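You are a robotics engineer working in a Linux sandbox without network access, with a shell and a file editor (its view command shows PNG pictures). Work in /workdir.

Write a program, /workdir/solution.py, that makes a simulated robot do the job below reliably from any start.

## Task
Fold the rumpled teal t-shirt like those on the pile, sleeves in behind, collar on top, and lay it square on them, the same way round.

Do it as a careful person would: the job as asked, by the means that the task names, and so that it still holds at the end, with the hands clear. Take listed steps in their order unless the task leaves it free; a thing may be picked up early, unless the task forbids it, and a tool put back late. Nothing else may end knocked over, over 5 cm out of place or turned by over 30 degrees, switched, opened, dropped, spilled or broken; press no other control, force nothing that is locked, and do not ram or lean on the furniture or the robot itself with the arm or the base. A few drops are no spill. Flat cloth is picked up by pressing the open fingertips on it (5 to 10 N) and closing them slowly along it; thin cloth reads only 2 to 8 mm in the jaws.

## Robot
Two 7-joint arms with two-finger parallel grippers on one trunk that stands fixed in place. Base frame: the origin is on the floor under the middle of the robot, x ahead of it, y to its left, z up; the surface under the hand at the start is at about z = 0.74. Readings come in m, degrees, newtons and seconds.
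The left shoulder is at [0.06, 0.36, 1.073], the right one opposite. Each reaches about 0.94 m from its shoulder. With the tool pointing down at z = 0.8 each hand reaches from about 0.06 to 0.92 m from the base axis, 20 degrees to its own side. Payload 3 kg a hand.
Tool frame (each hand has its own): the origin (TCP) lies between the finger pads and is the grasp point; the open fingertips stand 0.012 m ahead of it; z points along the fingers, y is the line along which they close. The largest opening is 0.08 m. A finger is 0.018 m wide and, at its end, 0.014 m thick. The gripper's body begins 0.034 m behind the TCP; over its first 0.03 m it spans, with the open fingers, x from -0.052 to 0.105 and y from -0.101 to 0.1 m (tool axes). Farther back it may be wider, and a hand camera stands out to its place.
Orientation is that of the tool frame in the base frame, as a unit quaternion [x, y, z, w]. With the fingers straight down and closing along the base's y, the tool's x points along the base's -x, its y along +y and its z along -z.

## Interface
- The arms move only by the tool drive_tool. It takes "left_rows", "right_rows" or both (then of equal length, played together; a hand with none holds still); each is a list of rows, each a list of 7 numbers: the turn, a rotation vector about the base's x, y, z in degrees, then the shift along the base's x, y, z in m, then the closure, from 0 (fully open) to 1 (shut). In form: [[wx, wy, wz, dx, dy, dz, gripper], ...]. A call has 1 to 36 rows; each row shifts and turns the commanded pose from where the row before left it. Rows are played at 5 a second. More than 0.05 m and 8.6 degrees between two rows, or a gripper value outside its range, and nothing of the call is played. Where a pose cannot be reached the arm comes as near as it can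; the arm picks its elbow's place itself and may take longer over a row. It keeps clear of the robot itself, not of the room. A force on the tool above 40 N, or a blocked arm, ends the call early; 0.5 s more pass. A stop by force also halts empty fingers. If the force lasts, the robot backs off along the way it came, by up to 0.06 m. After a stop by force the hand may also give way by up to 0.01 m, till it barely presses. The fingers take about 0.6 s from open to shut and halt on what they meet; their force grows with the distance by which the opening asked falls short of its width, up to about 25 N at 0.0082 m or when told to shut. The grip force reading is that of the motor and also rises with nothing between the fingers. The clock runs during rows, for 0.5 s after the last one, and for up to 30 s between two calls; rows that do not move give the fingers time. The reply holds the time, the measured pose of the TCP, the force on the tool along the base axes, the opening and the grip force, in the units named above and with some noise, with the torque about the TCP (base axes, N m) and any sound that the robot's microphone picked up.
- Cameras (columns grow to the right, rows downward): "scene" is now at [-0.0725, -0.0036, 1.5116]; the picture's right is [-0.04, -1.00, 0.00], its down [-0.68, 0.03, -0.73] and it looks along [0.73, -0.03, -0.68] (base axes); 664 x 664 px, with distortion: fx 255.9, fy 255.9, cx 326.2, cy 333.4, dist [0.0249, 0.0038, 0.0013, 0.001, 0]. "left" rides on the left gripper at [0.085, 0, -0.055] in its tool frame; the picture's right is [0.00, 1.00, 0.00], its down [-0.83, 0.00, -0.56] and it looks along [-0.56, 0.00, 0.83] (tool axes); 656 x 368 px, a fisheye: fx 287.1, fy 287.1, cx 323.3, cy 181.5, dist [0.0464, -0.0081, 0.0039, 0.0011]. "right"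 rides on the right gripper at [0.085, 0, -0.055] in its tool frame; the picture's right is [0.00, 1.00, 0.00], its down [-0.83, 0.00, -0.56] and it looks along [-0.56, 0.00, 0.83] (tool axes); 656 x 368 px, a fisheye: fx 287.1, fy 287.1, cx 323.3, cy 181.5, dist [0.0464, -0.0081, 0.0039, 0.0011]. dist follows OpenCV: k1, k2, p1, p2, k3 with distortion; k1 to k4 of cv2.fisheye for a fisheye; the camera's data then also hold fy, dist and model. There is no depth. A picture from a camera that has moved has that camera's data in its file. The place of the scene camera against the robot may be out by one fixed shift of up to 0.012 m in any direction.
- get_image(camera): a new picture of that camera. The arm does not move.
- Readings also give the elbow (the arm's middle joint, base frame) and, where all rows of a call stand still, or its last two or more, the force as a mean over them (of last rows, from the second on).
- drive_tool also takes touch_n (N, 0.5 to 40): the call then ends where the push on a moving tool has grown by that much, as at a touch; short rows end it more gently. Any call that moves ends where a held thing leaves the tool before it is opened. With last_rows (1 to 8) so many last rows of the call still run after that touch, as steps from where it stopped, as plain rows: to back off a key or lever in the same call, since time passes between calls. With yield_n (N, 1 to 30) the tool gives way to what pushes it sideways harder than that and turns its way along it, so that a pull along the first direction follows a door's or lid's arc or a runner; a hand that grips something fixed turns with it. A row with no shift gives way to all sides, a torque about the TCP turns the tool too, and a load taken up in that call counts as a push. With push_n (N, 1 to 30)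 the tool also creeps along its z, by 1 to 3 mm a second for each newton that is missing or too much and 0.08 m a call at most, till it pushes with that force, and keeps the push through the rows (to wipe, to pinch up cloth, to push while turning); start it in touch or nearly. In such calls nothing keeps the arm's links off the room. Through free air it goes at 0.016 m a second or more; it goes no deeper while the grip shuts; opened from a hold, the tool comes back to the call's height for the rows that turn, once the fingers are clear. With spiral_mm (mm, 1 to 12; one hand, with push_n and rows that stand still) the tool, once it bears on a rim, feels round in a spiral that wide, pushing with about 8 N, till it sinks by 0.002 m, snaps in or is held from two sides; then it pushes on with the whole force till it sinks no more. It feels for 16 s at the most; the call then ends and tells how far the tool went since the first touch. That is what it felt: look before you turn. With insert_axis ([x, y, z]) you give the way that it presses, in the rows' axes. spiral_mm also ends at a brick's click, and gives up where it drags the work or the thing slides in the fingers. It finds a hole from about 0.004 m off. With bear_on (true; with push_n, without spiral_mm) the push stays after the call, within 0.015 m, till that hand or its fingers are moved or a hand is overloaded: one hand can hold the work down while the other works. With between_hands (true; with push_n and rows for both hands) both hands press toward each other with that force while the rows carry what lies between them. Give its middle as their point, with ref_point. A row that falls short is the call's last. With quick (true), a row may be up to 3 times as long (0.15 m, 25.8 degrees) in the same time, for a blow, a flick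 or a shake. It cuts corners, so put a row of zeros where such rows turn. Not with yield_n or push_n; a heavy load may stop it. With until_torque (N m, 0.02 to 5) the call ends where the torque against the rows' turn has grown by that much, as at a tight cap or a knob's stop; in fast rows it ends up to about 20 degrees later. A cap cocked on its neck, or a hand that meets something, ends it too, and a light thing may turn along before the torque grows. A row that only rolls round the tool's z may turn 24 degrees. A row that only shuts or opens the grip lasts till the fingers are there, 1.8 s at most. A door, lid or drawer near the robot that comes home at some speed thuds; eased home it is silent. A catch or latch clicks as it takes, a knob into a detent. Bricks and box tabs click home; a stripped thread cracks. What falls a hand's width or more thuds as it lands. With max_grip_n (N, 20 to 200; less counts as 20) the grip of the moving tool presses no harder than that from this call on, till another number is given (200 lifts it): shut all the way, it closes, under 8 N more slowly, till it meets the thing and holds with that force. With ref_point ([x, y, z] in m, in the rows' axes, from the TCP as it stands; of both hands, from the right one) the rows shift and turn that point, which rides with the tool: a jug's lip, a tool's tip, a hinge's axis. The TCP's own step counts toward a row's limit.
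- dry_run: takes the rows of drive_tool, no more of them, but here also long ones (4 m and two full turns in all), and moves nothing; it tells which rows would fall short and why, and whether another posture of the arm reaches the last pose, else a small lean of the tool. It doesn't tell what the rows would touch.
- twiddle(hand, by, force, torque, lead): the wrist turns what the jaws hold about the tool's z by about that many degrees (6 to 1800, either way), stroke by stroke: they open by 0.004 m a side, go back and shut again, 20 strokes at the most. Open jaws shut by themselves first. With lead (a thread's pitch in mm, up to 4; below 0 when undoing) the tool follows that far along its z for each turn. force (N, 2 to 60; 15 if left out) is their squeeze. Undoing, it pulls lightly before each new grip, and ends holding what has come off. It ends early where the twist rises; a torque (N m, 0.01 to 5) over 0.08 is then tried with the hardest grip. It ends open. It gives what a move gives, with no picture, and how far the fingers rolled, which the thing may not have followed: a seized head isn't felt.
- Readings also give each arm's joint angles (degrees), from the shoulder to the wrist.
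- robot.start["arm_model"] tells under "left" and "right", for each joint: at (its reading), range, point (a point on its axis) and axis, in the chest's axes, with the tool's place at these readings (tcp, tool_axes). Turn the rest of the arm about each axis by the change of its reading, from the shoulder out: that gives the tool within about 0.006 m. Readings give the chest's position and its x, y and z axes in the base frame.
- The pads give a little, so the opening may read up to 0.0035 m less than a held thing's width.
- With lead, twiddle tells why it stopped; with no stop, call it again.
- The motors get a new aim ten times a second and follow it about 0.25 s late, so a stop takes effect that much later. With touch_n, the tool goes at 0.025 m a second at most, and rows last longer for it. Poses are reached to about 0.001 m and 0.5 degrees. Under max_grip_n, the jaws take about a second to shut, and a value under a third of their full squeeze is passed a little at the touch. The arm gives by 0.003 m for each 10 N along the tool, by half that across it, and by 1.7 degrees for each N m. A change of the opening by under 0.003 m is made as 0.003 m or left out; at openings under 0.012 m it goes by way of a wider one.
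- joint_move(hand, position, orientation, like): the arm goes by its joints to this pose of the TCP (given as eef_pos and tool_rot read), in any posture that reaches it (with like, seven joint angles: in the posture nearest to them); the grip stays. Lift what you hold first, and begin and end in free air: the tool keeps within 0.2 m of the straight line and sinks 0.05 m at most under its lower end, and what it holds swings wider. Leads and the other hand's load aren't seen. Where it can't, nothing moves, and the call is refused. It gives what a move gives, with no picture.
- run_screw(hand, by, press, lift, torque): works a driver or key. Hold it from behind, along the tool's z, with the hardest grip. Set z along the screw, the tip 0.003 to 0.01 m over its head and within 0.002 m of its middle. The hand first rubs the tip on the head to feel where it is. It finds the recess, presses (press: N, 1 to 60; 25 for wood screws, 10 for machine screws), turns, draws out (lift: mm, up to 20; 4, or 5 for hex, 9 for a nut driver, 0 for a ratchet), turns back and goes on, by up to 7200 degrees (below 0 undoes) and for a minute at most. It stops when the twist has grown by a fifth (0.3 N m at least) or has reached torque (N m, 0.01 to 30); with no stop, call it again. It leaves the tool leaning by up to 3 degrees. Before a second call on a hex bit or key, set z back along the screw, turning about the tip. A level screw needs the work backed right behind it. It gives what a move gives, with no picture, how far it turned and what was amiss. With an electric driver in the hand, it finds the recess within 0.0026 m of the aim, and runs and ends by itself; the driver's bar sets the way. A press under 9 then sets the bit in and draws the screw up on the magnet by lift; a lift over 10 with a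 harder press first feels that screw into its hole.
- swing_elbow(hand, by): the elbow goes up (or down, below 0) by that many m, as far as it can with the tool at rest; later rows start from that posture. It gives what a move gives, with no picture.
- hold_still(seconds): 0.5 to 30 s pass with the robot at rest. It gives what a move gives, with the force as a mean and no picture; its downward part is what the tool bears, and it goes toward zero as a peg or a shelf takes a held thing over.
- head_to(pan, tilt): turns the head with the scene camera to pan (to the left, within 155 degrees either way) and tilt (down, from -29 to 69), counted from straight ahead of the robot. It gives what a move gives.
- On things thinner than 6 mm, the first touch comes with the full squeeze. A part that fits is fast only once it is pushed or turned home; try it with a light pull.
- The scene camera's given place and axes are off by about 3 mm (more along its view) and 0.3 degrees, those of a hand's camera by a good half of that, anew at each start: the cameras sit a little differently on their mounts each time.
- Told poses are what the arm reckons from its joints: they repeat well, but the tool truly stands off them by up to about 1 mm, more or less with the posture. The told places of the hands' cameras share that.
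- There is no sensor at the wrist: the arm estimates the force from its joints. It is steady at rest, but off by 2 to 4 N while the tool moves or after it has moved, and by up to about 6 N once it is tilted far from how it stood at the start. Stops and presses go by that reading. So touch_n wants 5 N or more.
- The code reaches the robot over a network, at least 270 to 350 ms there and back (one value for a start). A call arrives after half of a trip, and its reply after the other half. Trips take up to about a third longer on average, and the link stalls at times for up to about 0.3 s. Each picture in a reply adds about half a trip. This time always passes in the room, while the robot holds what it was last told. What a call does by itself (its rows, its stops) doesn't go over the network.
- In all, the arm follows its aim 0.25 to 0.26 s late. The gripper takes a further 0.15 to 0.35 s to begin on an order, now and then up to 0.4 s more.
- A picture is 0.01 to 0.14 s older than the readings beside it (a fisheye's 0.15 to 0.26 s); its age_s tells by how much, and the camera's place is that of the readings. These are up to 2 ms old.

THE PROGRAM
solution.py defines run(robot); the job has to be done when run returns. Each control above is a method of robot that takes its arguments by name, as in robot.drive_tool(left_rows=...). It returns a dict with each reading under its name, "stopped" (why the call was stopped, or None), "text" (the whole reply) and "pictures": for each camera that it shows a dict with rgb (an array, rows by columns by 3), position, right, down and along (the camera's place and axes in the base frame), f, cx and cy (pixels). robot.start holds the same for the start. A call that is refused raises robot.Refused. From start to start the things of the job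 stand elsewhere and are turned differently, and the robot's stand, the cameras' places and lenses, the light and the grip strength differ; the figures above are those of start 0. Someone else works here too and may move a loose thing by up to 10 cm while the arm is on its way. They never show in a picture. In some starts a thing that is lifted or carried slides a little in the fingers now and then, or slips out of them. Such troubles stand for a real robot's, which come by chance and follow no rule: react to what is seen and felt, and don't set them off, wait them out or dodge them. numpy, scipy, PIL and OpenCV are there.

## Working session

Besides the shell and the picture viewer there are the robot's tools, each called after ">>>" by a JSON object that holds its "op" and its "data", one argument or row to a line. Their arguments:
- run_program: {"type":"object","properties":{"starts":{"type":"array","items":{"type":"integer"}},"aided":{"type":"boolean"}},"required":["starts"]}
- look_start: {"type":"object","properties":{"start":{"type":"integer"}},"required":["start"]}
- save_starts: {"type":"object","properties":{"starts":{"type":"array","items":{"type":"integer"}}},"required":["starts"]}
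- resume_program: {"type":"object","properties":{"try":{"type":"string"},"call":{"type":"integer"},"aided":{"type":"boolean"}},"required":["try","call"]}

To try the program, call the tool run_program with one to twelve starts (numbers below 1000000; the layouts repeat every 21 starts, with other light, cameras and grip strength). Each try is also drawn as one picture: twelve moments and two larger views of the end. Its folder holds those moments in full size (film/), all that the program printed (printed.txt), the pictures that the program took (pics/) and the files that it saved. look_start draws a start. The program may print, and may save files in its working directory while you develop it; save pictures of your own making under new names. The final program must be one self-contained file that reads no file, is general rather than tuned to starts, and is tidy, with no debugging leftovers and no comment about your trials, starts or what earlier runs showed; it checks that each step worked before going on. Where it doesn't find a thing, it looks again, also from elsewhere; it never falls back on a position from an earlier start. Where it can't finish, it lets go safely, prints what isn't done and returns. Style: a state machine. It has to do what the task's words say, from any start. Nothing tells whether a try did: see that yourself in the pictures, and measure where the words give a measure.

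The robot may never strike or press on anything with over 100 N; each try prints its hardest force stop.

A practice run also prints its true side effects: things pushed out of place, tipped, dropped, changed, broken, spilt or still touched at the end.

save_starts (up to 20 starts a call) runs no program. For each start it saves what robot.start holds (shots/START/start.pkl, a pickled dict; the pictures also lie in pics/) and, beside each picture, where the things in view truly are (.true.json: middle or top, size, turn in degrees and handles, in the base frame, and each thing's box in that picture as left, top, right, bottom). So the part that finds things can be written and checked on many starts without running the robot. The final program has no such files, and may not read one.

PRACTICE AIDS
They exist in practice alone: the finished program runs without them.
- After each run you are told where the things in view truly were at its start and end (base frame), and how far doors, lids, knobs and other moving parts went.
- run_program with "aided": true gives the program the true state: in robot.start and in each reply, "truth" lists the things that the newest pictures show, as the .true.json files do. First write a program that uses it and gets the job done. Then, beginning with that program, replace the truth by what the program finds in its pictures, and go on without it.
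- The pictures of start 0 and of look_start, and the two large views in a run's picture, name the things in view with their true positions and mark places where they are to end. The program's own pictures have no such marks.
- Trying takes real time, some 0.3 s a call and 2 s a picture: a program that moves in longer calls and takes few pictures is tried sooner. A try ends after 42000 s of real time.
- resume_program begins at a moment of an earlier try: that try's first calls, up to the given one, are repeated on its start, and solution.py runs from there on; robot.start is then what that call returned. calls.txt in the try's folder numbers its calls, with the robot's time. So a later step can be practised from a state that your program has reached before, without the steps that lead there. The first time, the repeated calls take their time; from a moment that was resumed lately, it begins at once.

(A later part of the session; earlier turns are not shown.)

```bash
cd /workdir/dev; head -c 29000 src/d_job.py
```

```text
# ---------------------------------------------------------------- the job

CUFF_HOLD = np.array([0.233, 0.122])
HEM_HOLD = np.array([0.142, 0.420])
LONG_HOLD = 0.42
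HANG_SPAN = 0.295
ROUGH_SLOPE = 40
ROUGH_DRIFT = 0.06
ROUGH_INSET = 0.014
PINCH_TILTS = (0, 10, 19, -14, -27)
TIP_OPENING = 0.04
SIDE_OPENING = 0.035
HEM_OPENING = 0.035
PACKET_OPENING = 0.06
PACKET_THICKNESS = 0.005

# How far a crease forms short of the middle of the way that the held edge travels.
SLEEVE_CREASE_LOSS = {'left': 0.002, 'right': 0.014}
HEM_CREASE_LOSS = 0.012
NEAR_CREASE_LOSS = 0.019
HALF_CREASE_LOSS = 0.03

# A folded shirt grows a little as it hangs, and its hem has to stay hidden behind the front.
WIDTH_GROWTH = 0.009
LENGTH_GROWTH = 0.022
HEM_NARROWER = 0.008
FOLD_SPRING = 0.02

HALF_ARCH = 0.15
PACKET_LEAN = 8
PACKET_DRAG = 0.005
PILE_SLIP = 0.27
PILE_HOME = 0.025
PATIENCE = 600
TIME_LIMIT = 1000
MOST_SETBACKS = 12


def arch(start, end, z_start, z_end, height):
    """Places (xy, z) over which a held edge is turned from start to end."""
    return [(start + share * (end - start), z_start + share * (z_end - z_start) + rise * height)
            for share, rise in ((0.15, 0.5), (0.5, 1.0), (0.8, 0.5), (1.0, 0.0))]


def raised(poses, height):
    return {hand: changed(p, up=height) for hand, p in poses.items()}


def apart(poses, height):
    """Higher poses in which both hands can turn freely: the one that is across goes back toward its own side."""
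    middle = (poses['left'][1] + poses['right'][1]) / 2
    return {hand: changed(poses[hand], (0, SIDE[hand] * (0.18 if SIDE[hand] * middle < 0 else 0.05)), up=height)
            for hand in HANDS}


def on_fold(middle, z, facing, span, ahead=0, opening=0.0):
    """Both hands on an edge that runs across the bearing it faces. They lean toward each other, the nearer more."""
    poses = {}
    for hand in HANDS:
        outward = SIDE[hand] * left_of(unit(facing))
        lean = ahead * unit(facing) - (20 - 10 * outward[0]) * outward
        poses[hand] = reaching(hand, middle + span / 2 * outward, z, facing - 90 * SIDE[hand], lean, opening)
    return poses


class Job:
    """A state machine: each state is a method that returns the next one."""

    def __init__(self, robot):
        self.robot, self.arms = robot, Arms(robot)
        self.near = self.right = None
        self.home = self.pile = self.pile_top = self.pile_print = None
        self.pushed = False
        self.shirt = self.box = self.side = self.crease = None
        self.sides = []
        self.stage = 'loose'
        self.lead = self.span = self.sleeve_hand = self.rough = self.collar_way = None
        self.drawn = False
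        self.trailed = self.passes = self.misses = self.lays = self.returns = self.setbacks = 0
        self.lay_error = np.zeros(2)
        self.ending, self.undone = False, []

    def run(self):
        state = self.survey
        while state:
            self.note('state', state.__name__)
            try:
                state = state()
            except (Interrupted, self.robot.Refused) as why:
                print(f'Setback: {why}')
                self.note('interrupted', why)
                state = self.recover
        print('Not done: ' + '; '.join(self.undone) + '.' if self.undone else 'The shirt lies folded on the pile.')

    def note(self, *words):
        pass

    # ---- places

    @property
    def left(self):
        """The left end of the free part of the mat."""
        return self.pile.corners()[:, 1].min()

    @property
    def middle(self):
        return (self.left + self.right) / 2

    @property
    def width(self):
        """The width to which the shirt is folded."""
        return self.home.width - WIDTH_GROWTH

    @property
    def parking(self):
        """Where the fold of the finished shirt waits while the pile is fetched."""
        return np.array([self.near + 0.02, max(self.right + 0.13, -0.15)])

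    @property
    def dock(self):
        """Where both hands reach the pile, and a push on its side can bring it."""
        y = self.parking[1] + 0.3
        return np.array([max(self.near + 0.1, 0.665, self.home.centre[0] - 0.32 * (self.home.centre[1] - y)), y])

    def resting(self, hand):
        y = self.home.centre[1] - 0.155 if hand == 'left' else -0.34
        return pose((self.near - 0.02, y), 1.0, -SIDE[hand] * 50, opening=WIDE_OPEN)

    def aside(self):
        """A pose of the right hand that hides nothing on the mat."""
        return changed(self.resting('right'), (-0.08, -0.18))

    def looking(self, y):
        return pose((self.near + 0.11, y), 1.1, 0, (-8, 0), WIDE_OPEN)

    def on_mat(self, point, inward):
        """A point to pinch, moved into the cloth until there is table under it."""
        for _ in range(10):
            if point[0] > self.near - 0.004 and point[1] > self.right + 0.004:
                break
            point = point + 0.005 * inward
        return point

    def clear_of_pile(self, p):
        body = p[:3] + rotation(p).apply([[x, y, -0.034] for x, y in ((0.105, 0), (0, 0.1), (0, -0.1))])
        return not ((self.pile.overhang(body[:, XY]) < 0.003) & (body[:, Z] < self.pile_top + 0.006)).any()

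    def above_pile(self, p):
        while not self.clear_of_pile(p):
            p = changed(p, up=0.004)
        return p

    # ---- looking

    def picture(self, camera):
        return self.robot.get_image(camera=camera)['pictures'][camera]

    def free_cloth(self, picture, z):
        """The largest piece of cloth beside the pile, or None."""
        view = TopView(picture, z)
        top = self.pile_top + 0.02 * (self.stage == 'laid')
        free = ~view.shadow(self.pile.corners(0.012), top) & (GRID[..., 1] > self.right - 0.03)
        return next(iter(view.cloths(free)), None)

    def look_at_pile(self, centre):
        look = {'left': pose(centre - [0.01, 0.03], 1.05, 0, (-8, 0), WIDE_OPEN)}
        self.arms.arrange_elbows(look)
        self.arms.move(look | ({'right': self.resting('right')} if self.home else {}), {})
        return self.picture('left')

    def take_pile(self, box, picture):
        """Takes an oblong for the pile if it shows a print. A pile that someone else has moved has a new home."""
        mark = TopView(picture, self.pile_top - 0.01).print_near(box.centre, 0.1)
        if mark is not None:
            if not self.home or (not self.pushed and length(box.centre - self.pile.centre) > 0.02):
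                self.home = box
            self.pile, self.pile_print = box, mark
            self.note('pile', box.centre, bearing(box.axis), box.widths, box.length, 'print', mark, self.pile_top)
        return mark is not None

    def locate_pile(self, place):
        """Measures the pile anew, looking from where it should be and then from above itself."""
        for _ in range(3):
            picture = self.look_at_pile(place)
            view = TopView(picture, self.pile_top + (0.004 if self.stage == 'laid' else -0.018))
            boxes = [Oblong(cloth, self.pile.axis) for cloth in view.cloths() if 0.025 < cloth.area < 0.06]
            box = max((box for box in boxes if box.fill > 0.8), key=lambda box: box.centre[1], default=None)
            if box and length(box.centre - place) < 0.07 and self.take_pile(box, picture):
                return
            place = box.centre if box else (place + self.dock) / 2
        raise Interrupted('the pile is not in view')

    def within(self, *misses):
        """Whether each (miss, limit) holds. The limits widen once there is no time for another attempt."""
        slack = 2 if self.arms.reading['time'] > PATIENCE else 1
        return all(np.abs(miss).max() < slack * limit for miss, limit in misses)

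    def one_side_is_folded(self):
        """Whether the near half lies flat, back up, and the far side's crease runs straight beside the neck."""
        for side in self.sides:
            if side.frame.out[0] > -0.8 or self.shirt.shows_print:
                continue
            misfit, frame = WHOLE_SIDE.refit(self.shirt, side.frame)
            out, down = frame.to_shirt(self.shirt.points).T
            line, wavy = edge_line(down, out, 0.05, 0.39, -1)
            at_collar, at_hem = -np.polyval(line, [0.05, 0.39]) - self.width / 2
            self.note('one side', 'misfit', misfit, 'crease', at_collar, at_hem, 'wavy', wavy, 'hem', frame.to_shirt(side.hem), 'cuff', frame.to_shirt(side.cuff), 'origin', frame.origin, bearing(frame.down))
            if self.within((misfit, 0.008), (at_collar, 0.022), (at_hem, 0.045), (wavy, 0.02),
                           (frame.to_shirt(side.hem)[1] - HEM[1], 0.028)):
                ends = frame.to_table([[np.polyval(line, v), v] for v in (0.0, HEM[1])])
                along = towards(*ends)
                self.side = side
                self.crease = Frame(ends[0], along, left_of(along) * np.sign(left_of(along) @ frame.out))
                return True
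        return False

    def measure_shirt(self, axis):
        self.box = box = Oblong(self.shirt, axis)
        self.note('box', 'foot', box.foot, bearing(box.axis), 'widths', box.widths, 'length', box.length, 'wavy', box.wavy, 'skew', box.skew, 'fill', box.fill, 'notch', box.notch)
        return box

    def strip_is_neat(self):
        box = self.measure_shirt(np.array([0, self.collar_way]))
        return self.within((box.widths - self.width, 0.028), (box.length - HEM[1], 0.03), (box.wavy, 0.016))

    def packet_is_neat(self):
        box = self.measure_shirt(self.box.axis)
        return self.within((box.widths - self.width, 0.035), (box.length + LENGTH_GROWTH - self.home.length, 0.028),
                           (box.wavy, 0.018))

    def front_is_neat(self):
        """Whether the shirt is of the pile's size, with straight edges and its print in the middle."""
        box = self.measure_shirt(self.home.axis)
        mark = self.shirt.view.print_near(box.centre, 0.06)
        self.note('mark', None if mark is None else box.local(mark))
        return mark is not None and self.within(
            (box.widths - self.home.widths, 0.025), (box.length - self.home.length, 0.024), (box.wavy, 0.015),
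            (box.skew, 8), (box.local(mark)[1], 0.02))

    # ---- handling

    def pinch_options(self, hand, point, pleat, opening, tilts=PINCH_TILTS):
        """(cost, pose) of the ways to pinch at a point, with the pleat running along a bearing."""
        ahead = heading(hand, point)
        options = []
        for yaw in wrap(pleat) + np.arange(-390, 391, 15):
            if -190 < SIDE[hand] * (yaw - ahead) < 100:
                for tilt in tilts:
                    p = pose(point, TOUCH_Z, yaw, tilt * unit(yaw), opening)
                    if stretch(hand, p) < FULL_STRETCH and self.clear_of_pile(p):
                        askew = abs(wrap(2 * (yaw - pleat))) / 2
                        options.append((askew + 0.25 * abs(yaw - ahead + 40 * SIDE[hand]) + 0.3 * abs(tilt), p))
        return sorted(options, key=lambda option: option[0])

    def pair_options(self, targets):
        """(cost, poses) of the ways in which both hands pinch their (point, pleat), the cheapest first."""
        left, right = (self.pinch_options(hand, *targets[hand], SIDE_OPENING)[:30] for hand in HANDS)
        options = []
        for left_cost, left_pose in left:
            for right_cost, right_pose in right:
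                poses = {'left': left_pose, 'right': right_pose}
                gap = clearance(poses)
                if gap > 0.14:
                    options.append((left_cost + right_cost + 600 * max(0, 0.22 - gap), poses))
        return sorted(options, key=lambda option: option[0])

    def side_targets(self, side):
        """Where to pinch the sleeve and the hem of one side, and how the pleats shall run."""
        down = towards(side.frame.to_table(ARMPIT), side.hem)
        corners = ((side.cuff, 0.018, -side.frame.out),
                   (side.hem, ROUGH_INSET if self.is_rough(side) else 0.02, self.shirt.inward(side.hem)))
        return [(self.on_mat(corner + inset * inward, inward), bearing(down)) for corner, inset, inward in corners]

    def is_rough(self, side):
        """Whether the hem's corner of a side lies doubled, so that the shirt cannot come out smooth from it."""
        return self.stage == 'spread' or not side.whole

    def get_ready(self, poses, onward=(), before=()):
        """Sets the elbows for a pinch and what follows it, and tells whether all of that is in reach."""
        legs = [*before, raised(poses, 0.07), poses, *onward]
        self.arms.arrange_elbows(*legs)
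        return self.arms.can_reach(*legs)

    def approach(self, poses, onward):
        """The legs that bring both hands safely before a pinch and what follows it; None if out of reach."""
        for detour in ([], [{hand: self.resting(hand) for hand in HANDS}]):
            before = [*detour, apart(poses, 0.12)]
            if self.get_ready(poses, onward, before):
                return before
        return None

    def grab(self, poses, height=0.022, before=(), least=THINNEST):
        """Brings the hands over the poses and pinches there. From then on the shirt counts as loose."""
        self.arms.move(*before, raised(poses, height + 0.05), raised(poses, height))
        if not self.arms.pinch(list(poses), min(p[Z] for p in poses.values()), least):
            self.misses += 1
            self.arms.move(*self.arms.releasing({hand: self.arms.aim[hand] for hand in poses}))
            raise Interrupted('the fingers missed the cloth')
        self.stage, self.misses = 'loose', 0

    def carry(self, facing, floor, foot, axis, level, stage):
        """Lifts the folded shirt by the ends of its fold from the height floor, and lays it front up on level.

        Its front faces the bearing facing once it hangs. Tells whether that was in reach."""
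        box, opening = self.box, min(PACKET_OPENING + 0.01 * self.misses, WIDE_OPEN)
        inset = opening / 2 - 0.006
        hold, end = box.foot + inset * box.axis, foot + (inset + FOLD_SPRING) * axis
        span, drop = max(box.widths[0] - 0.036, 0.125), box.length - 0.015
        goal = facing + wrap(bearing(axis) - facing)
        high = max(floor, level) + drop + 0.025
        over = hold + 0.06 * box.axis
        grip = on_fold(hold, floor + 0.015, facing, span, opening=opening)
        lift = [on_fold(hold, floor + 0.045, facing, span) | {'step': 0.015},
                on_fold(over, high, facing, span) | {'step': 0.035}]
        turn = [on_fold(over, high, step, span)
                for step in np.linspace(facing, goal, int(abs(goal - facing) / 25) + 2)[1:]]
        for drag in PACKET_DRAG - np.arange(4) * 0.01:
            first = on_fold(end + (drop + drag) * axis, level + drop + 0.025, goal, span, PACKET_LEAN)
            if all(stretch(hand, p) < FULL_STRETCH - 0.006 for hand, p in first.items()):
                break
        turn += [first | {'step': 0.03}]
        last = on_fold(end, level + 0.03, goal, span, PACKET_LEAN)
        lay = [{'rows': 2}, on_fold(end + 0.03 * axis, level + 0.04, goal, span, PACKET_LEAN) | {'step': 0.03},
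               last | {'step': 0.015}]
        self.note('carry', grip['left'], grip['right'], turn[-1]['left'], turn[-1]['right'], 'foot', foot)
        before = self.approach(grip, lift + turn + lay)
        if before is None:
            return False
        self.grab(grip, 0.035, before, PACKET_THICKNESS)
        self.stage = stage
        self.arms.move(*lift)
        self.note('lifted')
        self.arms.move(*turn)
        self.note('over')
        self.arms.move(*lay, *self.arms.releasing(last, shift=-0.01 * axis))
        return True

    def push_pile(self, goal):
        """Slides the pile to a place with the open fingers of the left hand against its side, and measures it."""
        pile, side, low = self.pile, np.sign(self.pile.centre[1] - goal[1]), TOUCH_Z + 0.004
        slip = PILE_SLIP * (goal - pile.centre) * [1, 0]
        start, end, gap, leans = ((pile.centre, goal + slip, 0.011, [10]) if side > 0 else
                                  (pile.centre - slip, goal, 0.014, [40, 34, 28]))

        def beside(centre, box, gap, z, step):
            xy = centre + side * (pile.width / 2 + gap) * box.across
            yaw = bearing(box.axis) + side * self.home.flare - 90
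            return {'left': pose(xy, z, yaw, lean * box.across, WIDE_OPEN), 'step': step}

        for lean in leans:
            legs = [beside(start, pile, gap + 0.016, 0.86, 0.04), beside(start, pile, gap + 0.016, low, 0.025),
                    beside(start, pile, gap - 0.006, low, 0.006), beside(end, self.home, gap, low, 0.018),
                    beside(end, self.home, gap + 0.02, low, 0.01), beside(end, self.home, gap + 0.02, 0.87, 0.04)]
            if all(stretch('left', leg['left']) < FULL_STRETCH - 0.004 for leg in legs):
                break
        self.note('push', side, lean, start, goal)
        self.arms.move(beside(start, pile, -0.12 if side > 0 else gap + 0.02, 0.89, 0.049)
                       | {'right': self.resting('right')})
        self.arms.arrange_elbows(*legs, tight=side > 0)
        self.pushed, self.pile_print = True, None
        self.arms.move(*legs)
        self.locate_pile(goal)

    def conclude(self, shortfall=None):
        """The state with which the work is wound up."""
        self.ending = True
        if shortfall:
            self.undone.append(shortfall)
        return self.return_pile if self.pushed else self.finish

    # ---- states

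    def survey(self):
        """Finds the pile, the shirt and the edges of the mat."""
        for x, y in ((0.64, 0.08), (0.6, 0.18), (0.6, -0.05)):
            self.arms.move({'left': pose((x, y), 1.1, 0, (-8, 0), WIDE_OPEN),
                            'right': pose((0.5, -0.35), 1.02, 50, opening=WIDE_OPEN)}, {})
            overview = self.picture('left')
            cloths = [cloth for cloth in TopView(overview, TABLE_Z + 0.02).cloths() if cloth.area > 0.02]
            stack = find_stack(cloths)
            if stack is None or len(cloths) < 2:
                continue
            edges = find_mat(TopView(overview, TABLE_Z), next(cloth for cloth in cloths if cloth is not stack))
            if edges is None:
                continue
            self.near, self.right = edges
            self.arms.elbow_limit['left'] = stack.centre[1] - 0.055
            close = self.look_at_pile(stack.centre)
            height = print_height([overview, close], stack.centre)
            if height is None:
                continue
            self.pile_top = height + 0.01
            stack = find_stack([cloth for cloth in TopView(close, self.pile_top - 0.018).cloths()
                                if length(cloth.centre - stack.centre) < 0.15])
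            if stack and self.take_pile(as_folded_shirt(stack), close):
                self.note('mat', edges)
                return self.inspect
        return self.conclude('the shirt and its pile were not found')

    def inspect(self):
        """Looks at the shirt from above with the hands out of the way, and checks that the pile is where it was."""
        if self.stage == 'laid':
            return self.check_lay
        if self.pile_print is None:
            self.locate_pile(self.pile.centre)
        z = TABLE_Z + {'strip': 0.008, 'packet': 0.012, 'turned': 0.008}.get(self.stage, 0.005)
        right = self.aside() if self.stage in ('strip', 'packet') else self.resting('right')
        looks = [('left', {'left': self.looking(max(self.middle, 0.0)), 'right': right}),
                 ('right', {'left': self.resting('left'), 'right': self.looking(self.parking[1])})]
        for hand, poses in looks[::-1] if self.stage == 'turned' else looks:
            self.arms.move(poses, {})
            picture = self.picture(hand)
            if hand == 'left' and TopView(picture, self.pile_top - 0.01).print_near(self.pile_print, 0.015) is None:
                self.locate_pile(self.pile.centre)
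                continue
            self.shirt = self.free_cloth(picture, z)
            if self.shirt:
                return self.choose
        raise Interrupted('the shirt is not in view')

    def choose(self):
        """Goes on with the next step if the last one came out well, else opens the shirt out again."""
        if self.arms.reading['time'] > TIME_LIMIT:
            return self.conclude('the shirt could not be folded in time')
        if self.misses > 2:
            self.stage = 'loose'
        self.note('stage', self.stage, 'area', self.shirt.area, 'print', self.shirt.shows_print)
        if self.stage == 'turned' and self.front_is_neat():
            return self.lay_on_pile if abs(self.pile.centre[1] - self.dock[1]) < 0.04 else self.fetch_pile
        if self.pushed:
            self.stage = 'loose'
            return self.return_pile
        if self.stage == 'packet' and self.packet_is_neat():
            return self.turn_over
        if self.stage == 'strip' and self.strip_is_neat():
            return self.fold_in_half
        self.sides = find_sides(self.shirt)
        if not self.sides and self.stage == 'spread':
            self.sides = side_of_triangle(self.shirt)
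        self.note('sides', [(s.cuff, s.hem, s.whole) for s in self.sides])
        if self.stage == 'one side' and self.one_side_is_folded():
            return self.fold_near_side
        return self.take_side if self.sides and self.passes < 7 and self.misses < 3 else self.take_tip

    def take_tip(self):
        """Picks the shirt up by the part that sticks out most, with the right hand if that reaches it."""
        outline = self.shirt.outline
        tips = outline[np.argsort(-np.linalg.norm(outline - self.shirt.centre, axis=1))[::15]]
        for tip in tips[min(self.misses, len(tips) - 1):]:
            inward = self.shirt.inward(tip)
            point = self.on_mat(tip + 0.018 * inward, inward)
            for hand in ('right', 'left'):
                for _, p in self.pinch_options(hand, point, bearing(inward), 0.05)[:2]:
                    before = [{'left': self.resting('left'), 'right': changed(p, up=0.22)}] if hand == 'right' else []
                    if self.get_ready({hand: p}, before=before):
                        self.grab({hand: p}, 0.035, before)
                        self.lead, self.trailed, self.passes = hand, 0, 0
                        self.drawn = hand == 'left' and not self.drawn
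                        return self.draw_nearer if self.drawn else self.trail
        return self.conclude('the shirt is out of reach')

    def draw_nearer(self):
        """Draws the held tip to where the right hand reaches it."""
        aim = self.arms.aim['left']
        end = {'left': reaching('left', np.array([self.near + 0.19, self.middle - 0.13]), 0.775, aim[YAW])}
        self.arms.move({'left': changed(aim, up=0.04)}, raised(end, 0.03), end, *self.arms.releasing(end))
        return self.inspect

    def trail(self):
        """Hangs the shirt from one hand, trails it over the mat and takes its far tip with the other."""
        lead, free, aim = self.lead, OTHER[self.lead], self.arms.aim
        side, yaw = SIDE[lead], -SIDE[lead] * 60
        start = np.array([self.near + 0.06, self.middle - 0.19 * side])
        end = np.array([min(self.near + 0.3, 0.85), self.middle + 0.26 * side])
        look = {free: self.looking(self.middle - 0.12 * side)}
        release = self.arms.releasing({free: aim[free]}) if aim[free][Z] < 0.9 else [{}]
        self.arms.move(*release[:-1], release[-1] | {lead: changed(aim[lead], up=0.09), 'step': 0.04})
        legs = [{lead: changed(aim[lead], up=0.1), free: self.resting(free)},
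                {lead: reaching(lead, start, 1.25, yaw), free: changed(self.resting(free), (-0.08, 0))},
                {lead: reaching(lead, start + 0.75 * (end - start), 0.84, yaw)},
                {lead: reaching(lead, end, 0.8, yaw), free: self.resting(free)}, look, {}]
        self.arms.arrange_elbows(*legs)
        self.arms.move(*legs)
        self.trailed += 1
        for _ in range(3):
            shirt = self.free_cloth(self.picture(free), TABLE_Z + 0.005)
            if shirt is None:
                break
            tip = shirt.farthest_from(end)
            inward = shirt.inward(tip)
            point = self.on_mat(tip + 0.016 * inward, inward)
            options = [p for _, p in self.pinch_options(free, point, bearing(inward), TIP_OPENING)
                       if clearance({lead: aim[lead], free: p}) > 0.2]
            self.note('length', length(point - end))
            poses = next(({free: p} for p in options[:4] if self.get_ready({free: p})), None)
            if poses is None:
                break
            self.arms.move(raised(poses, 0.072), raised(poses, 0.022))
            if self.arms.pinch([free]):
                self.lead, self.span = free, length(point - end)
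                return self.spread if self.span > LONG_HOLD or self.trailed >= 4 else self.trail
            self.arms.move(*self.arms.releasing({free: aim[free]}), look, {})
        return self.recover

    def spread(self):
        """Stretches the shirt between both hands and draws it over the table's edge onto the mat."""
        y, gap, far = max(0.02, self.right + 0.27), self.near - 0.08, min(self.near + 0.305, 0.832)

        def both(x, z, span, yaw):
            return {hand: reaching(hand, (x, y + SIDE[hand] * span / 2), z, -SIDE[hand] * yaw) for hand in HANDS}

        self.arms.move(raised(self.arms.aim, 0.1))
        legs = [both(gap + 0.16, 1.12, self.span - 0.02, 70), both(gap, 1.14, self.span - 0.02, 70)]
        self.arms.arrange_elbows(*legs, both(gap, 0.8, self.span + 0.04, 70), both(far, 0.785, self.span + 0.04, 40))
        self.arms.move(*legs)
        self.arms.play(self.arms.plan([both(gap, 1.14, self.span + 0.08, 70) | {'step': 0.005}]), touch_n=5)
        span = self.arms.aim['left'][1] - self.arms.aim['right'][1] - 0.01
        self.note('span', self.span, span)
        slack = both(far, 0.772, span - 0.03, 40)
        self.arms.move(both(gap - 0.04, 0.85, span, 70), both(self.near - 0.02, 0.79, span, 70),
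                       both(self.near + 0.2, 0.785, span, 60), both(far, 0.785, span, 40), slack,
                       *self.arms.releasing(slack))
        self.stage = 'spread'
        return self.inspect

    def take_side(self):
        """Pinches a sleeve and the hem's corner below it."""
        options = []
        for side in self.sides:
            cuff, hem = self.side_targets(side)
            for hand in HANDS:
                crossed = -300 * SIDE[hand] * (cuff[0][1] - hem[0][1])
                for cost, poses in self.pair_options({hand: cuff, OTHER[hand]: hem})[:40]:
                    camera_inside = unit(poses[OTHER[hand]][YAW]) @ (hem[0] - cuff[0]) > 0
                    options.append((cost + crossed + 30 * camera_inside, hand, self.is_rough(side), poses))
        for cost, self.sleeve_hand, self.rough, poses in sorted(options, key=lambda option: option[0])[:12]:
            self.note('try', cost, self.sleeve_hand, self.rough, poses['left'], poses['right'], clearance(poses))
            if self.get_ready(poses):
                self.grab(poses)
                self.passes += 1
                return self.fold_far_side
        return self.take_tip

    def fold_far_side(self):
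        """Draws the shirt flat onto the mat by one side, and turns that side over.

        A doubled hem hangs lowest at first, so that it drops open."""
        aim, sleeve, hem = self.arms.aim, self.sleeve_hand, OTHER[self.sleeve_hand]
        yaws = {}
        for hand in HANDS:
            twist = aim[hand][YAW] - bearing(aim[OTHER[hand]][XY] - aim[hand][XY])
            yaws[hand] = -SIDE[hand] * (90 if abs(wrap(twist)) < 120 else -70)
        y = max(0.02, self.right + 0.29) if sleeve == 'right' else 0.02
        gap, centre = self.near - 0.1, max(self.near + 0.225, 0.76)
        crease = centre + self.width / 2 + SLEEVE_CREASE_LOSS[sleeve]
        hem_crease = centre + self.width / 2 + HEM_CREASE_LOSS - HEM_NARROWER
        lead = CUFF_HOLD[0] - HEM_HOLD[0]
        level = min(HANG_SPAN, length(aim[sleeve][XY] - aim[hem][XY]) - 0.005) if self.rough else HANG_SPAN
        hanging, dip = 0.93 * np.hypot(level, lead) * unit(ROUGH_SLOPE) if self.rough else (level, lead)
        drift = ROUGH_DRIFT * self.rough * SIDE[hem]

        def both(hem_x, hem_z, sleeve_x, sleeve_z, lean=0, span=level, shift=0.0):
            return {hand: reaching(hand, (x, y + shift + SIDE[hand] * span / 2), z, yaws[hand], (lean, 0))
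                    for hand, x, z in ((hem, hem_x, hem_z), (sleeve, sleeve_x, sleeve_z))}

        hang = [both(self.near + 0.05, 1.22 - dip, self.near + 0.05, 1.22, span=hanging, shift=drift / 2),
                both(gap, 1.26 - dip, gap, 1.26, span=hanging, shift=drift)]
        draw = [both(gap - 0.02, 0.86, gap - 0.02, 0.86 + (dip + lead) / 2, span=(hanging + level) / 2, shift=drift
```

```bash
cd /workdir/dev; tail -c +29001 src/d_job.py; cat src/z_dev.py; cat lanes.py vary.py
```

```text
),
                both(self.near - 0.01, 0.8, self.near + 0.075, 0.85, shift=drift),
                both(centre + 0.01, 0.8, centre + 0.09, 0.84),
                both(centre + 0.115, 0.82, centre + 0.12, 0.945) | {'step': 0.035}]
        self.arms.move(raised(aim, 0.08))
        self.arms.arrange_elbows(*hang, *draw)
        self.arms.move(*hang)
        self.note('hang')
        self.arms.move(*draw)
        seen = self.free_cloth(self.picture('scene'), TABLE_Z + 0.005)
        face_up = seen is not None and seen.shows_print
        self.note('face up', face_up, 'yaws', yaws, 'sleeve', sleeve)
        end = both(2 * hem_crease - centre - HEM_HOLD[0], 0.768, 2 * crease - centre - CUFF_HOLD[0], 0.768, 14)
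        self.arms.move(both(hem_crease - 0.006, 0.8, crease - 0.015, 0.875, 14) | {'step': 0.03},
                       end | {'step': 0.03}, *self.arms.releasing(end, shift=(-0.01, 0)))
        self.stage = 'loose' if face_up or self.rough else 'one side'
        return self.inspect

    def fold_near_side(self):
        """Draws the shirt to the near edge of the mat and turns its near side over."""
        self.collar_way = way = -np.sign(self.crease.down[1])
        sleeve = 'left' if way > 0 else 'right'
        targets = dict(zip((sleeve, OTHER[sleeve]), self.side_targets(self.side)))
        hem_y = min(-0.13, self.left - 0.04 - HEM[1]) if way > 0 else max(0.2, self.right + 0.03 + HEM[1])
        far_x = max(self.near + 0.012, 0.545) + self.width
        goal = Frame(np.array([far_x, hem_y + way * HEM[1]]), np.array([0, -way]), np.array([-1, 0]))
        places = {}
        for hand, (point, _) in targets.items():
            held = self.crease.to_shirt(point)
            flap = held[0] - self.width - NEAR_CREASE_LOSS + (0 if hand == sleeve else 2 * HEM_NARROWER)
            start, end = goal.to_table(held), goal.to_table(held - [2 * flap, 0])
            places[hand] = [(point - [0.008, 0], 0.763), (start, 0.765)] + arch(start, end, 0.76, 0.772, 0.85 * flap)
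            self.note(hand, 'held', held, 'flap', flap)
        for _, poses in self.pair_options(targets)[:8]:
            legs = [{hand: self.above_pile(reaching(hand, *places[hand][i], poses[hand][YAW])) for hand in HANDS}
                    | {'step': step} for i, step in enumerate((0.01, 0.035, 0.04, 0.04, 0.04, 0.04))]
            self.note('try', poses['left'], poses['right'], clearance(poses))
            if self.get_ready(poses, legs):
                self.grab(poses)
                self.arms.move(*legs, *self.arms.releasing({hand: legs[-1][hand] for hand in HANDS}, shift=(0.01, 0)))
                self.stage = 'strip'
                return self.inspect
        return self.take_side

    def fold_in_half(self):
        """Carries both corners of the hem over to the collar, first drawing the strip back to make room."""
        box, facing = self.box, bearing(self.box.axis)
        near_hand = 'left' if self.collar_way > 0 else 'right'
        span, opening = max(box.widths[0] - 0.036, 0.125), HEM_OPENING + 0.008 * self.misses
        hold = box.foot + (opening / 2 - 0.004) * box.axis
        travel = 2 * (box.length - self.home.length + LENGTH_GROWTH - HALF_CREASE_LOSS) - (opening - SIDE_OPENING)
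        start = hold - max(travel - 0.11 - abs(hold[1]), 0.01) * box.axis
        grip = on_fold(hold, TOUCH_Z, facing, span, opening=opening)
        places = [(hold, 0.785), (start, 0.795)] + arch(start, start + travel * box.axis, 0.775, 0.79, HALF_ARCH)
        legs = []
        for (xy, z), back, step in zip(places, (0, 0, 0, 10, 20, 20), (0.015, 0.02, 0.025, 0.04, 0.04, 0.03)):
            poses = on_fold(xy, z, facing, span) | {near_hand: on_fold(xy, z, facing, span, -back)[near_hand]}
            legs.append({hand: self.above_pile(p) for hand, p in poses.items()} | {'step': step})
        self.note('half', grip['left'], grip['right'], 'start', start, 'travel', travel, legs[-1]['left'], legs[-1]['right'])
        before = self.approach(grip, legs)
        if before is None:
            return self.take_tip
        self.grab(grip, 0.03, before)
        release = self.arms.releasing({hand: legs[-1][hand] for hand in HANDS}, shift=0.01 * box.axis)
        self.arms.move(*legs, *release, apart(release[-1], 0.05))
        self.stage = 'packet'
        return self.inspect

    def turn_over(self):
        """Lays the folded shirt down front up, the same way round as the pile, on the right of the mat."""
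        if self.carry(bearing(-self.box.axis), TABLE_Z, self.parking, self.home.axis, TABLE_Z, 'turned'):
            return self.inspect
        return self.take_tip

    def fetch_pile(self):
        """Slides the pile to where both hands reach it."""
        self.locate_pile(self.pile.centre)
        self.push_pile(self.dock)
        if abs(self.pile.centre[1] - self.dock[1]) >= 0.04:
            raise Interrupted('the pile did not follow the hand')
        self.lays, self.returns, self.lay_error = 0, 0, np.zeros(2)
        return self.inspect

    def lay_on_pile(self):
        """Lays the folded shirt on the pile, from the mat or once more from the pile itself."""
        pile = self.pile
        foot = pile.foot + (pile.length - self.box.length) / 2 * pile.axis - self.lay_error
        floor = self.pile_top - 0.01 if self.stage == 'laid' else TABLE_Z
        self.lays += 1
        if not self.carry(bearing(self.box.axis), floor, foot, pile.axis, self.pile_top, 'laid'):
            self.misses += 1
            raise Interrupted('the pile is out of reach')
        return self.check_lay

    def check_lay(self):
        """Makes sure that the shirt lies neatly on top of the pile and flush with its edges."""
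        pile = self.pile
        close = self.look_at_pile(pile.centre)
        self.arms.move({'right': self.looking(self.parking[1] - 0.04)}, {})
        overview = self.picture('right')
        height = print_height([overview, close], pile.centre)
        self.note('height', height)
        if height is not None and -0.004 < height - self.pile_top < 0.04:
            view = TopView(close, height - 0.004)
            self.shirt = min(view.cloths(), key=lambda cloth: length(cloth.centre - pile.centre))
            neat, overhang = self.front_is_neat(), pile.overhang(self.shirt.outline).max()
            offset = view.print_near(pile.centre, 0.2) - self.pile_print
            flush = overhang < 0.015 and np.abs(offset).max() < 0.025
            self.note('lay', 'neat', neat, 'overhang', overhang, 'print', offset, 'centre', pile.local(self.box.centre), 'ext', pile.local(self.shirt.outline).min(0), pile.local(self.shirt.outline).max(0))
            if neat and flush:
                return self.conclude()
            if neat and self.lays < 3:
                self.lay_error += 0.7 * (self.box.centre - pile.centre)
                return self.lay_on_pile
            if self.arms.reading['time'] > PATIENCE:
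                return self.conclude('the shirt lies on the pile, but not squarely')
        self.shirt = self.free_cloth(overview, TABLE_Z + 0.02)
        return self.clear_pile

    def clear_pile(self):
        """Lifts a shirt that has not come to lie neatly on the pile, so that it is folded anew."""
        grips = [{'left': pose(self.pile.centre, self.pile_top + 0.005, -40, opening=PACKET_OPENING)}]
        if self.shirt:
            point = self.shirt.points[np.argmax(self.shirt.depth(self.shirt.points))]
            hands = HANDS if point[1] > 0 else HANDS[::-1]
            grips[:0] = [{hand: p} for hand in hands for _, p in self.pinch_options(hand, point, 0, 0.05)[:1]]
        (hand, p), = grips[0].items()
        self.grab(grips[0], 0.06, [{other: self.resting(other) for other in HANDS}])
        self.arms.move({hand: reaching(hand, p[XY], 1.2, p[YAW])})
        return self.recover

    def return_pile(self):
        """Slides the pile back to where it stood."""
        if self.pile_print is None:
            self.locate_pile(self.pile.centre)
        way = self.home.centre - self.pile.centre
        if length(way) > PILE_HOME and abs(way[1]) > 0.5 * abs(way[0]) and self.returns < 3:
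            self.returns += 1
            self.push_pile(self.home.centre)
            return self.return_pile
        self.note('returned', way, bearing(self.pile.axis) - bearing(self.home.axis))
        if length(way) > 0.045:
            self.undone.append('the pile is not back in its place')
        self.pushed = False
        return self.finish if self.ending else self.inspect

    def recover(self):
        """Puts down over the mat whatever is held, opens the hands and goes on from a new look."""
        self.setbacks += 1
        if self.setbacks > MOST_SETBACKS + 4:
            self.undone.append('the arms could not be brought to rest')
            return None
        arms = self.arms
        holding = arms.holding()
        if any(arms.aim[hand][0] < self.near + 0.1 or arms.aim[hand][Z] > 0.85 for hand in holding):
            place = np.array([self.near + 0.22, self.parking[1] if self.pushed else self.middle])
            shift = place - np.mean([arms.aim[hand][XY] for hand in holding], 0)
            places = {hand: arms.aim[hand][XY] + shift for hand in holding}
            for z in (1.0, 0.82):
                arms.play(arms.plan([{hand: reaching(hand, places[hand], z, arms.aim[hand][YAW]) if hand in holding
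                                      else self.resting(hand) for hand in HANDS}]))
        low = {hand: arms.aim[hand] for hand in HANDS if arms.aim[hand][Z] < 0.9 or arms.holds(hand)}
        if low:
            arms.play(arms.plan(arms.releasing(low)))
        if clearance(arms.aim) < 0.2:
            arms.play(arms.plan([apart(arms.aim, 0.05)]))
        if self.pushed and self.setbacks > MOST_SETBACKS + 2:
            self.pushed = False
            return self.conclude('the pile is not back in its place')
        if self.ending:
            return self.conclude()
        if self.setbacks > MOST_SETBACKS:
            return self.conclude('the shirt is not folded and on the pile after many setbacks')
        return self.inspect if self.pile else self.survey

    def finish(self):
        """Takes the open hands clear of the table."""
        if self.home:
            self.arms.move({hand: self.resting(hand) for hand in HANDS})
        return None


def run(robot):
    Job(robot).run()


# ======================= dev hooks
import json, time, traceback
LOG = open('log.txt', 'w')
def fmt(x):
    if isinstance(x, (float, np.floating)): return '%.4g' % x
    if isinstance(x, np.ndarray): return str(np.round(x, 3).tolist()).replace(' ', '')
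    if isinstance(x, (list, tuple)): return '(' + ' '.join(map(fmt, x)) + ')'
    return str(x)
def log(*a): print(*map(fmt, a), file=LOG, flush=True)
class Proxy:
    def __init__(s, r):
        s.r = r; s.start = r.start; s.Refused = r.Refused; s.n = 0; s.t0 = time.time(); s.tag = ''; s.last = r.start
    def __getattr__(s, name):
        def call(**kw):
            R = getattr(s.r, name)(**kw); s.n += 1
            if name == 'get_image':
                t = R.get('truth') or []; t = t['things'] if isinstance(t, dict) else t
                c = kw['camera']; p = R['pictures'][c]; nm = 'p%03d_%s_%s' % (s.n, s.tag, c)
                cv2.imwrite(nm + '.png', np.ascontiguousarray(p['rgb'][..., ::-1]))
                json.dump({**{k: (v.tolist() if hasattr(v, 'tolist') else v) for k, v in p.items() if k != 'rgb'},
                           'truth': [o for o in t if 'shirt' in o['name']], 'hands': {h: list(map(float, s.last[h + '_eef_pos'])) for h in HANDS}}, open(nm + '.json', 'w'))
                log('   c%d pic %s' % (s.n, nm), [o['lies_open'] for o in t if 'lies_open' in o])
            elif name == 'dry_run':
                if 'every row is in reach' not in R['text']: log('dry c%d' % s.n, R['text'][:220])
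            elif 'time' in R:
                s.last = R
                log('   c%d t=%.1f r=%.0f' % (s.n, R['time'], time.time() - s.t0), ' '.join('%s%s F%s w%.1f' % (h[0], fmt(np.array(R[h + '_eef_pos'])), fmt(np.round(R[h + '_ft_force']).astype(int)), 1000 * R[h + '_grip_width']) for h in HANDS), 'q3 %.0f %.0f ey %.2f' % (R['left_joint angles'][2], R['right_joint angles'][2], R['left_elbow'][1]), name[:5] if name != 'drive_tool' else '',
                    'TOUCH' if 'changed by as much' in (R['stopped'] or '') else (R['stopped'] or '')[:200], R['text'].split('time:')[0][:250].replace('\n', ' ') if 'short' in R['text'] else '')
            return R
        return call
class DevJob(Job):
    def note(s, *w):
        log(*w)
        if w[0] == 'state': s.robot.tag = w[1] if w[1] != 'inspect' else s.stage.replace(' ', '')
        if w[0] in PICS:
            s.robot.tag = w[0]
            for c in PICS[w[0]]: s.picture(c)
    def within(s, *m):
        log('within', super().within(*m), [round(float(np.abs(a).max() / b), 2) for a, b in m])
        return super().within(*[(a, b * (SLACK if len(m) != 5 or s.stage != 'one side' else 1)) for a, b in m])
    def clear_pile(s):
        return super().clear_pile() if CLEAR else s.conclude('cap')
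    def choose(s):
        t = s.arms.reading['time']; nxt = super().choose()
        if nxt and nxt.__name__ in ('take_tip', 'take_side') and t > LOOSE_LIMIT: log('CAP'); return None
        return nxt
LOOSE_LIMIT = 180; SLACK = 2.5; CLEAR = False
PICS = {"hang": ["scene"], "lifted": ["scene"], "over": ["scene"]}
def run(robot):
    vary(lane(robot))
    try: DevJob(Proxy(robot)).run()
    except Exception: log(traceback.format_exc()); print('CRASH')
LANES={(0.51, 0.32, 1.01, 0.55, -0.14, 1.06): 0, (0.43, 0.31, 1.07, 0.5, -0.17, 1.0): 1, (0.59, 0.24, 1.08, 0.65, -0.24, 1.08): 2, (0.54, 0.36, 1.05, 0.51, -0.13, 1.03): 3, (0.45, 0.25, 1.03, 0.6, -0.12, 1.05): 4, (0.57, 0.37, 1.04, 0.55, -0.13, 1.02): 5, (0.5, 0.35, 1.05, 0.64, -0.11, 1.07): 6, (0.58, 0.26, 1.07, 0.57, -0.22, 1.05): 7, (0.64, 0.25, 1.02, 0.56, -0.23, 1.02): 8, (0.6, 0.34, 1.08, 0.53, -0.26, 1.09): 9, (0.49, 0.17, 1.08, 0.65, -0.22, 1.03): 10, (0.47, 0.24, 1.02, 0.66, -0.21, 1.05): 11, (0.47, 0.25, 1.05, 0.62, -0.14, 1.04): 12, (0.57, 0.26, 1.06, 0.62, -0.2, 1.0): 13, (0.47, 0.27, 1.04, 0.62, -0.23, 1.0): 14, (0.52, 0.23, 1.07, 0.59, -0.24, 1.03): 15, (0.48, 0.25, 1.1, 0.5, -0.18, 1.09): 16, (0.56, 0.21, 1.01, 0.53, -0.27, 1.08): 17, (0.49, 0.29, 1.04, 0.64, -0.13, 1.01): 18, (0.52, 0.39, 1.09, 0.52, -0.09, 1.0): 19, (0.51, 0.25, 1.08, 0.56, -0.15, 1.07): 20, (0.48, 0.21, 1.07, 0.59, -0.2, 1.08): 21, (0.5, 0.29, 1.03, 0.66, -0.22, 1.04): 22, (0.61, 0.34, 1.0, 0.57, -0.24, 1.04): 42}
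def lane(robot):
    v=np.array(list(robot.start['left_eef_pos'])+list(robot.start['right_eef_pos']))
    return min(LANES.items(),key=lambda kv:np.linalg.norm(np.array(kv[0])-v))[1]
def vary(k):
    G = globals()
    V = dict(TIME_LIMIT=400, HALF_ARCH=(0.15, 0.12)[k % 2], HEM_OPENING=(0.035, 0.035, 0.05)[k % 3],
             PACKET_OPENING=(0.06, 0.072)[k // 2 % 2], PACKET_LEAN=(8, 8, 0)[k // 4])
    G.update(V); log('lane', k, V)
```

```bash
cd /workdir/dev; cat e11.py; cat ik.py | head -120
```

```text
def run(robot):
    import copy
    k = lane(robot); job = DevJob(Proxy(robot)); job.survey(); arms = job.arms
    def box(foot, axis, L, w):
        b = copy.copy(job.home); b.axis = np.array(axis, float); b.across = left_of(b.axis); b.foot = np.array(foot); b.length = L; b.widths = np.array([w, w]); b.width = w; b.centre = b.foot + b.axis * L / 2; return b
    class Fine(Exception): pass
    def grab(poses, height=0.022, before=(), least=0):
        arms.move(*before, raised(poses, height + 0.08)); q = np.round([arms.reading[h + '_joint angles'] for h in HANDS]); arms.move(apart(poses, 0.15)); raise Fine(len(before), q.tolist())
    job.grab = grab
    def attempt(name, state, looks):
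        try:
            arms.move(looks); log('RESULT', name, 'unreachable', state())
        except Fine as e: log('RESULT', name, 'ok', e)
        except Exception as e: log('RESULT', name, 'EXC', e)
    x = max(job.near + 0.012, 0.545) + 0.086
    look = {'left': job.looking(max(job.middle, 0)), 'right': job.aside()}
    for way, hem in ((-1, 0.22), (1, -0.135)):
        job.collar_way = way
        job.box = box((x, hem), (0, way), 0.425, 0.162); attempt('half %d' % way, job.fold_in_half, look)
        for y in (0.07, 0.09):
            job.box = box((x + 0.004, -way * y), (0, way), 0.206, 0.176); attempt('turn %d %.2f' % (way, y), job.turn_over, look)
        try:
            arms.move(look); f = -90 * -way; near = 'left' if way > 0 else 'right'; xy = np.array([x, way * 0.11])
            end = on_fold(xy, 0.86, f, 0.126) | {near: on_fold(xy, 0.86, f, 0.126, -20)[near]}
            arms.move(apart(on_fold(xy * [1, -1], 0.86, f, 0.126), 0.02), on_fold(xy * [1, -1], 0.86, f, 0.126), end, apart(end, 0.03), look); log('RESULT withdraw ok')
        except Exception as e: log('RESULT withdraw', e)
    job.pile = box(job.dock - 0.114 * unit(5), unit(5), 0.228, 0.181); job.stage = 'turned'
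    job.box = box(job.parking, unit(0), 0.225, 0.178); attempt('lay', job.lay_on_pile, {'left': job.resting('left'), 'right': job.looking(job.parking[1])})
    job.stage = 'laid'; job.box = box(job.pile.foot, unit(5), 0.225, 0.178); attempt('relay', job.lay_on_pile, {'left': job.resting('left'), 'right': job.looking(job.parking[1])})
import json,pickle,numpy as np
from scipy.spatial.transform import Rotation as Rot
M=pickle.load(open('/workdir/shots/0/start.pkl','rb'))['arm_model']
CH=np.array([0,0,1.0729])
def rod(a,t):
    K=np.array([[0,-a[2],a[1]],[a[2],0,-a[0]],[-a[1],a[0],0]]); return np.eye(3)+np.sin(t)*K+(1-np.cos(t))*K@K
class Arm:
    def __init__(s,h):
        m=M[h]; s.h=h; s.at=np.radians(m['at']); s.P=np.array(m['point'])+CH; s.A=np.array(m['axis']); s.A/=np.linalg.norm(s.A,axis=1)[:,None]
        s.tcp=np.array(m['tcp'])+CH; s.T=Rot.from_matrix(np.array(m['tool_axes']).T).as_matrix(); s.rng=np.radians(m['range'])
    def fk(s,q):
        R=np.eye(3); t=np.zeros(3); P=[];A=[]
        for i in range(7):
            p=R@s.P[i]+t; a=R@s.A[i]; P.append(p);A.append(a); Q=rod(a,q[i]-s.at[i]); R=Q@R; t=Q@(t-p)+p
        return R@s.tcp+t,R@s.T,np.array(P),np.array(A)
    def step(s,q,p,R,W=np.ones(7),k=0,home=None,lam=1e-4,it=3):
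        for j in range(it):
            x,T,P,A=s.fk(q); J=np.vstack([np.cross(A,x-P).T,A.T*0.3])
            E=R@T.T; e=np.r_[p-x,0.15*np.array([E[2,1]-E[1,2],E[0,2]-E[2,0],E[1,0]-E[0,1]])]
            Jp=W[:,None]*J.T@np.linalg.inv(J*W@J.T+lam*np.eye(6)); dq=Jp@e
            if j==0 and np.any(k): dq+=(np.eye(7)-Jp@J)@(k*(home-q))
            q=np.clip(q+dq,s.rng[:,0],s.rng[:,1])
        return q
if __name__=='__main__':
    ns={}; exec(open('src/a_base.py').read()+open('src/c_arms.py').read(),ns)
    res=[]
    for k in (0,1,3,4,6,11):
        D=json.load(open(f'/workdir/runs/010_start{k}/kin.json'))
        for h in('left','right'):
            A=Arm(h)
            for a,b in zip(D,D[1:]):
                if b['tag']!='move': continue
                q=np.radians(a[h]['q']); pa,pb=np.array(a[h]['aim']),np.array(b[h]['aim']); n=max(2,int(np.linalg.norm(pa[:3]-pb[:3])/0.02),int(abs(pa[3]-pb[3])/4))
                for t in np.arange(1,n+1)/n:
                    p=pa+t*(pb-pa); q=A.step(q,p[:3],ns['rotation'](p).as_matrix())
                d=np.array(b[h]['q'])-np.degrees(q); res.append((k,h,a[h]['q'],b[h]['q'],d))
    np.set_printoptions(precision=1,suppress=True,linewidth=200)
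    d=np.array([r[4] for r in res]); print(d.std(0), np.array([np.subtract(r[3],r[2]) for r in res]).std(0))
    for r in sorted(res,key=lambda r:-abs(r[4][2]))[:14]: print(r[0],r[1],np.array(r[2]),np.array(r[3]),r[4])
```

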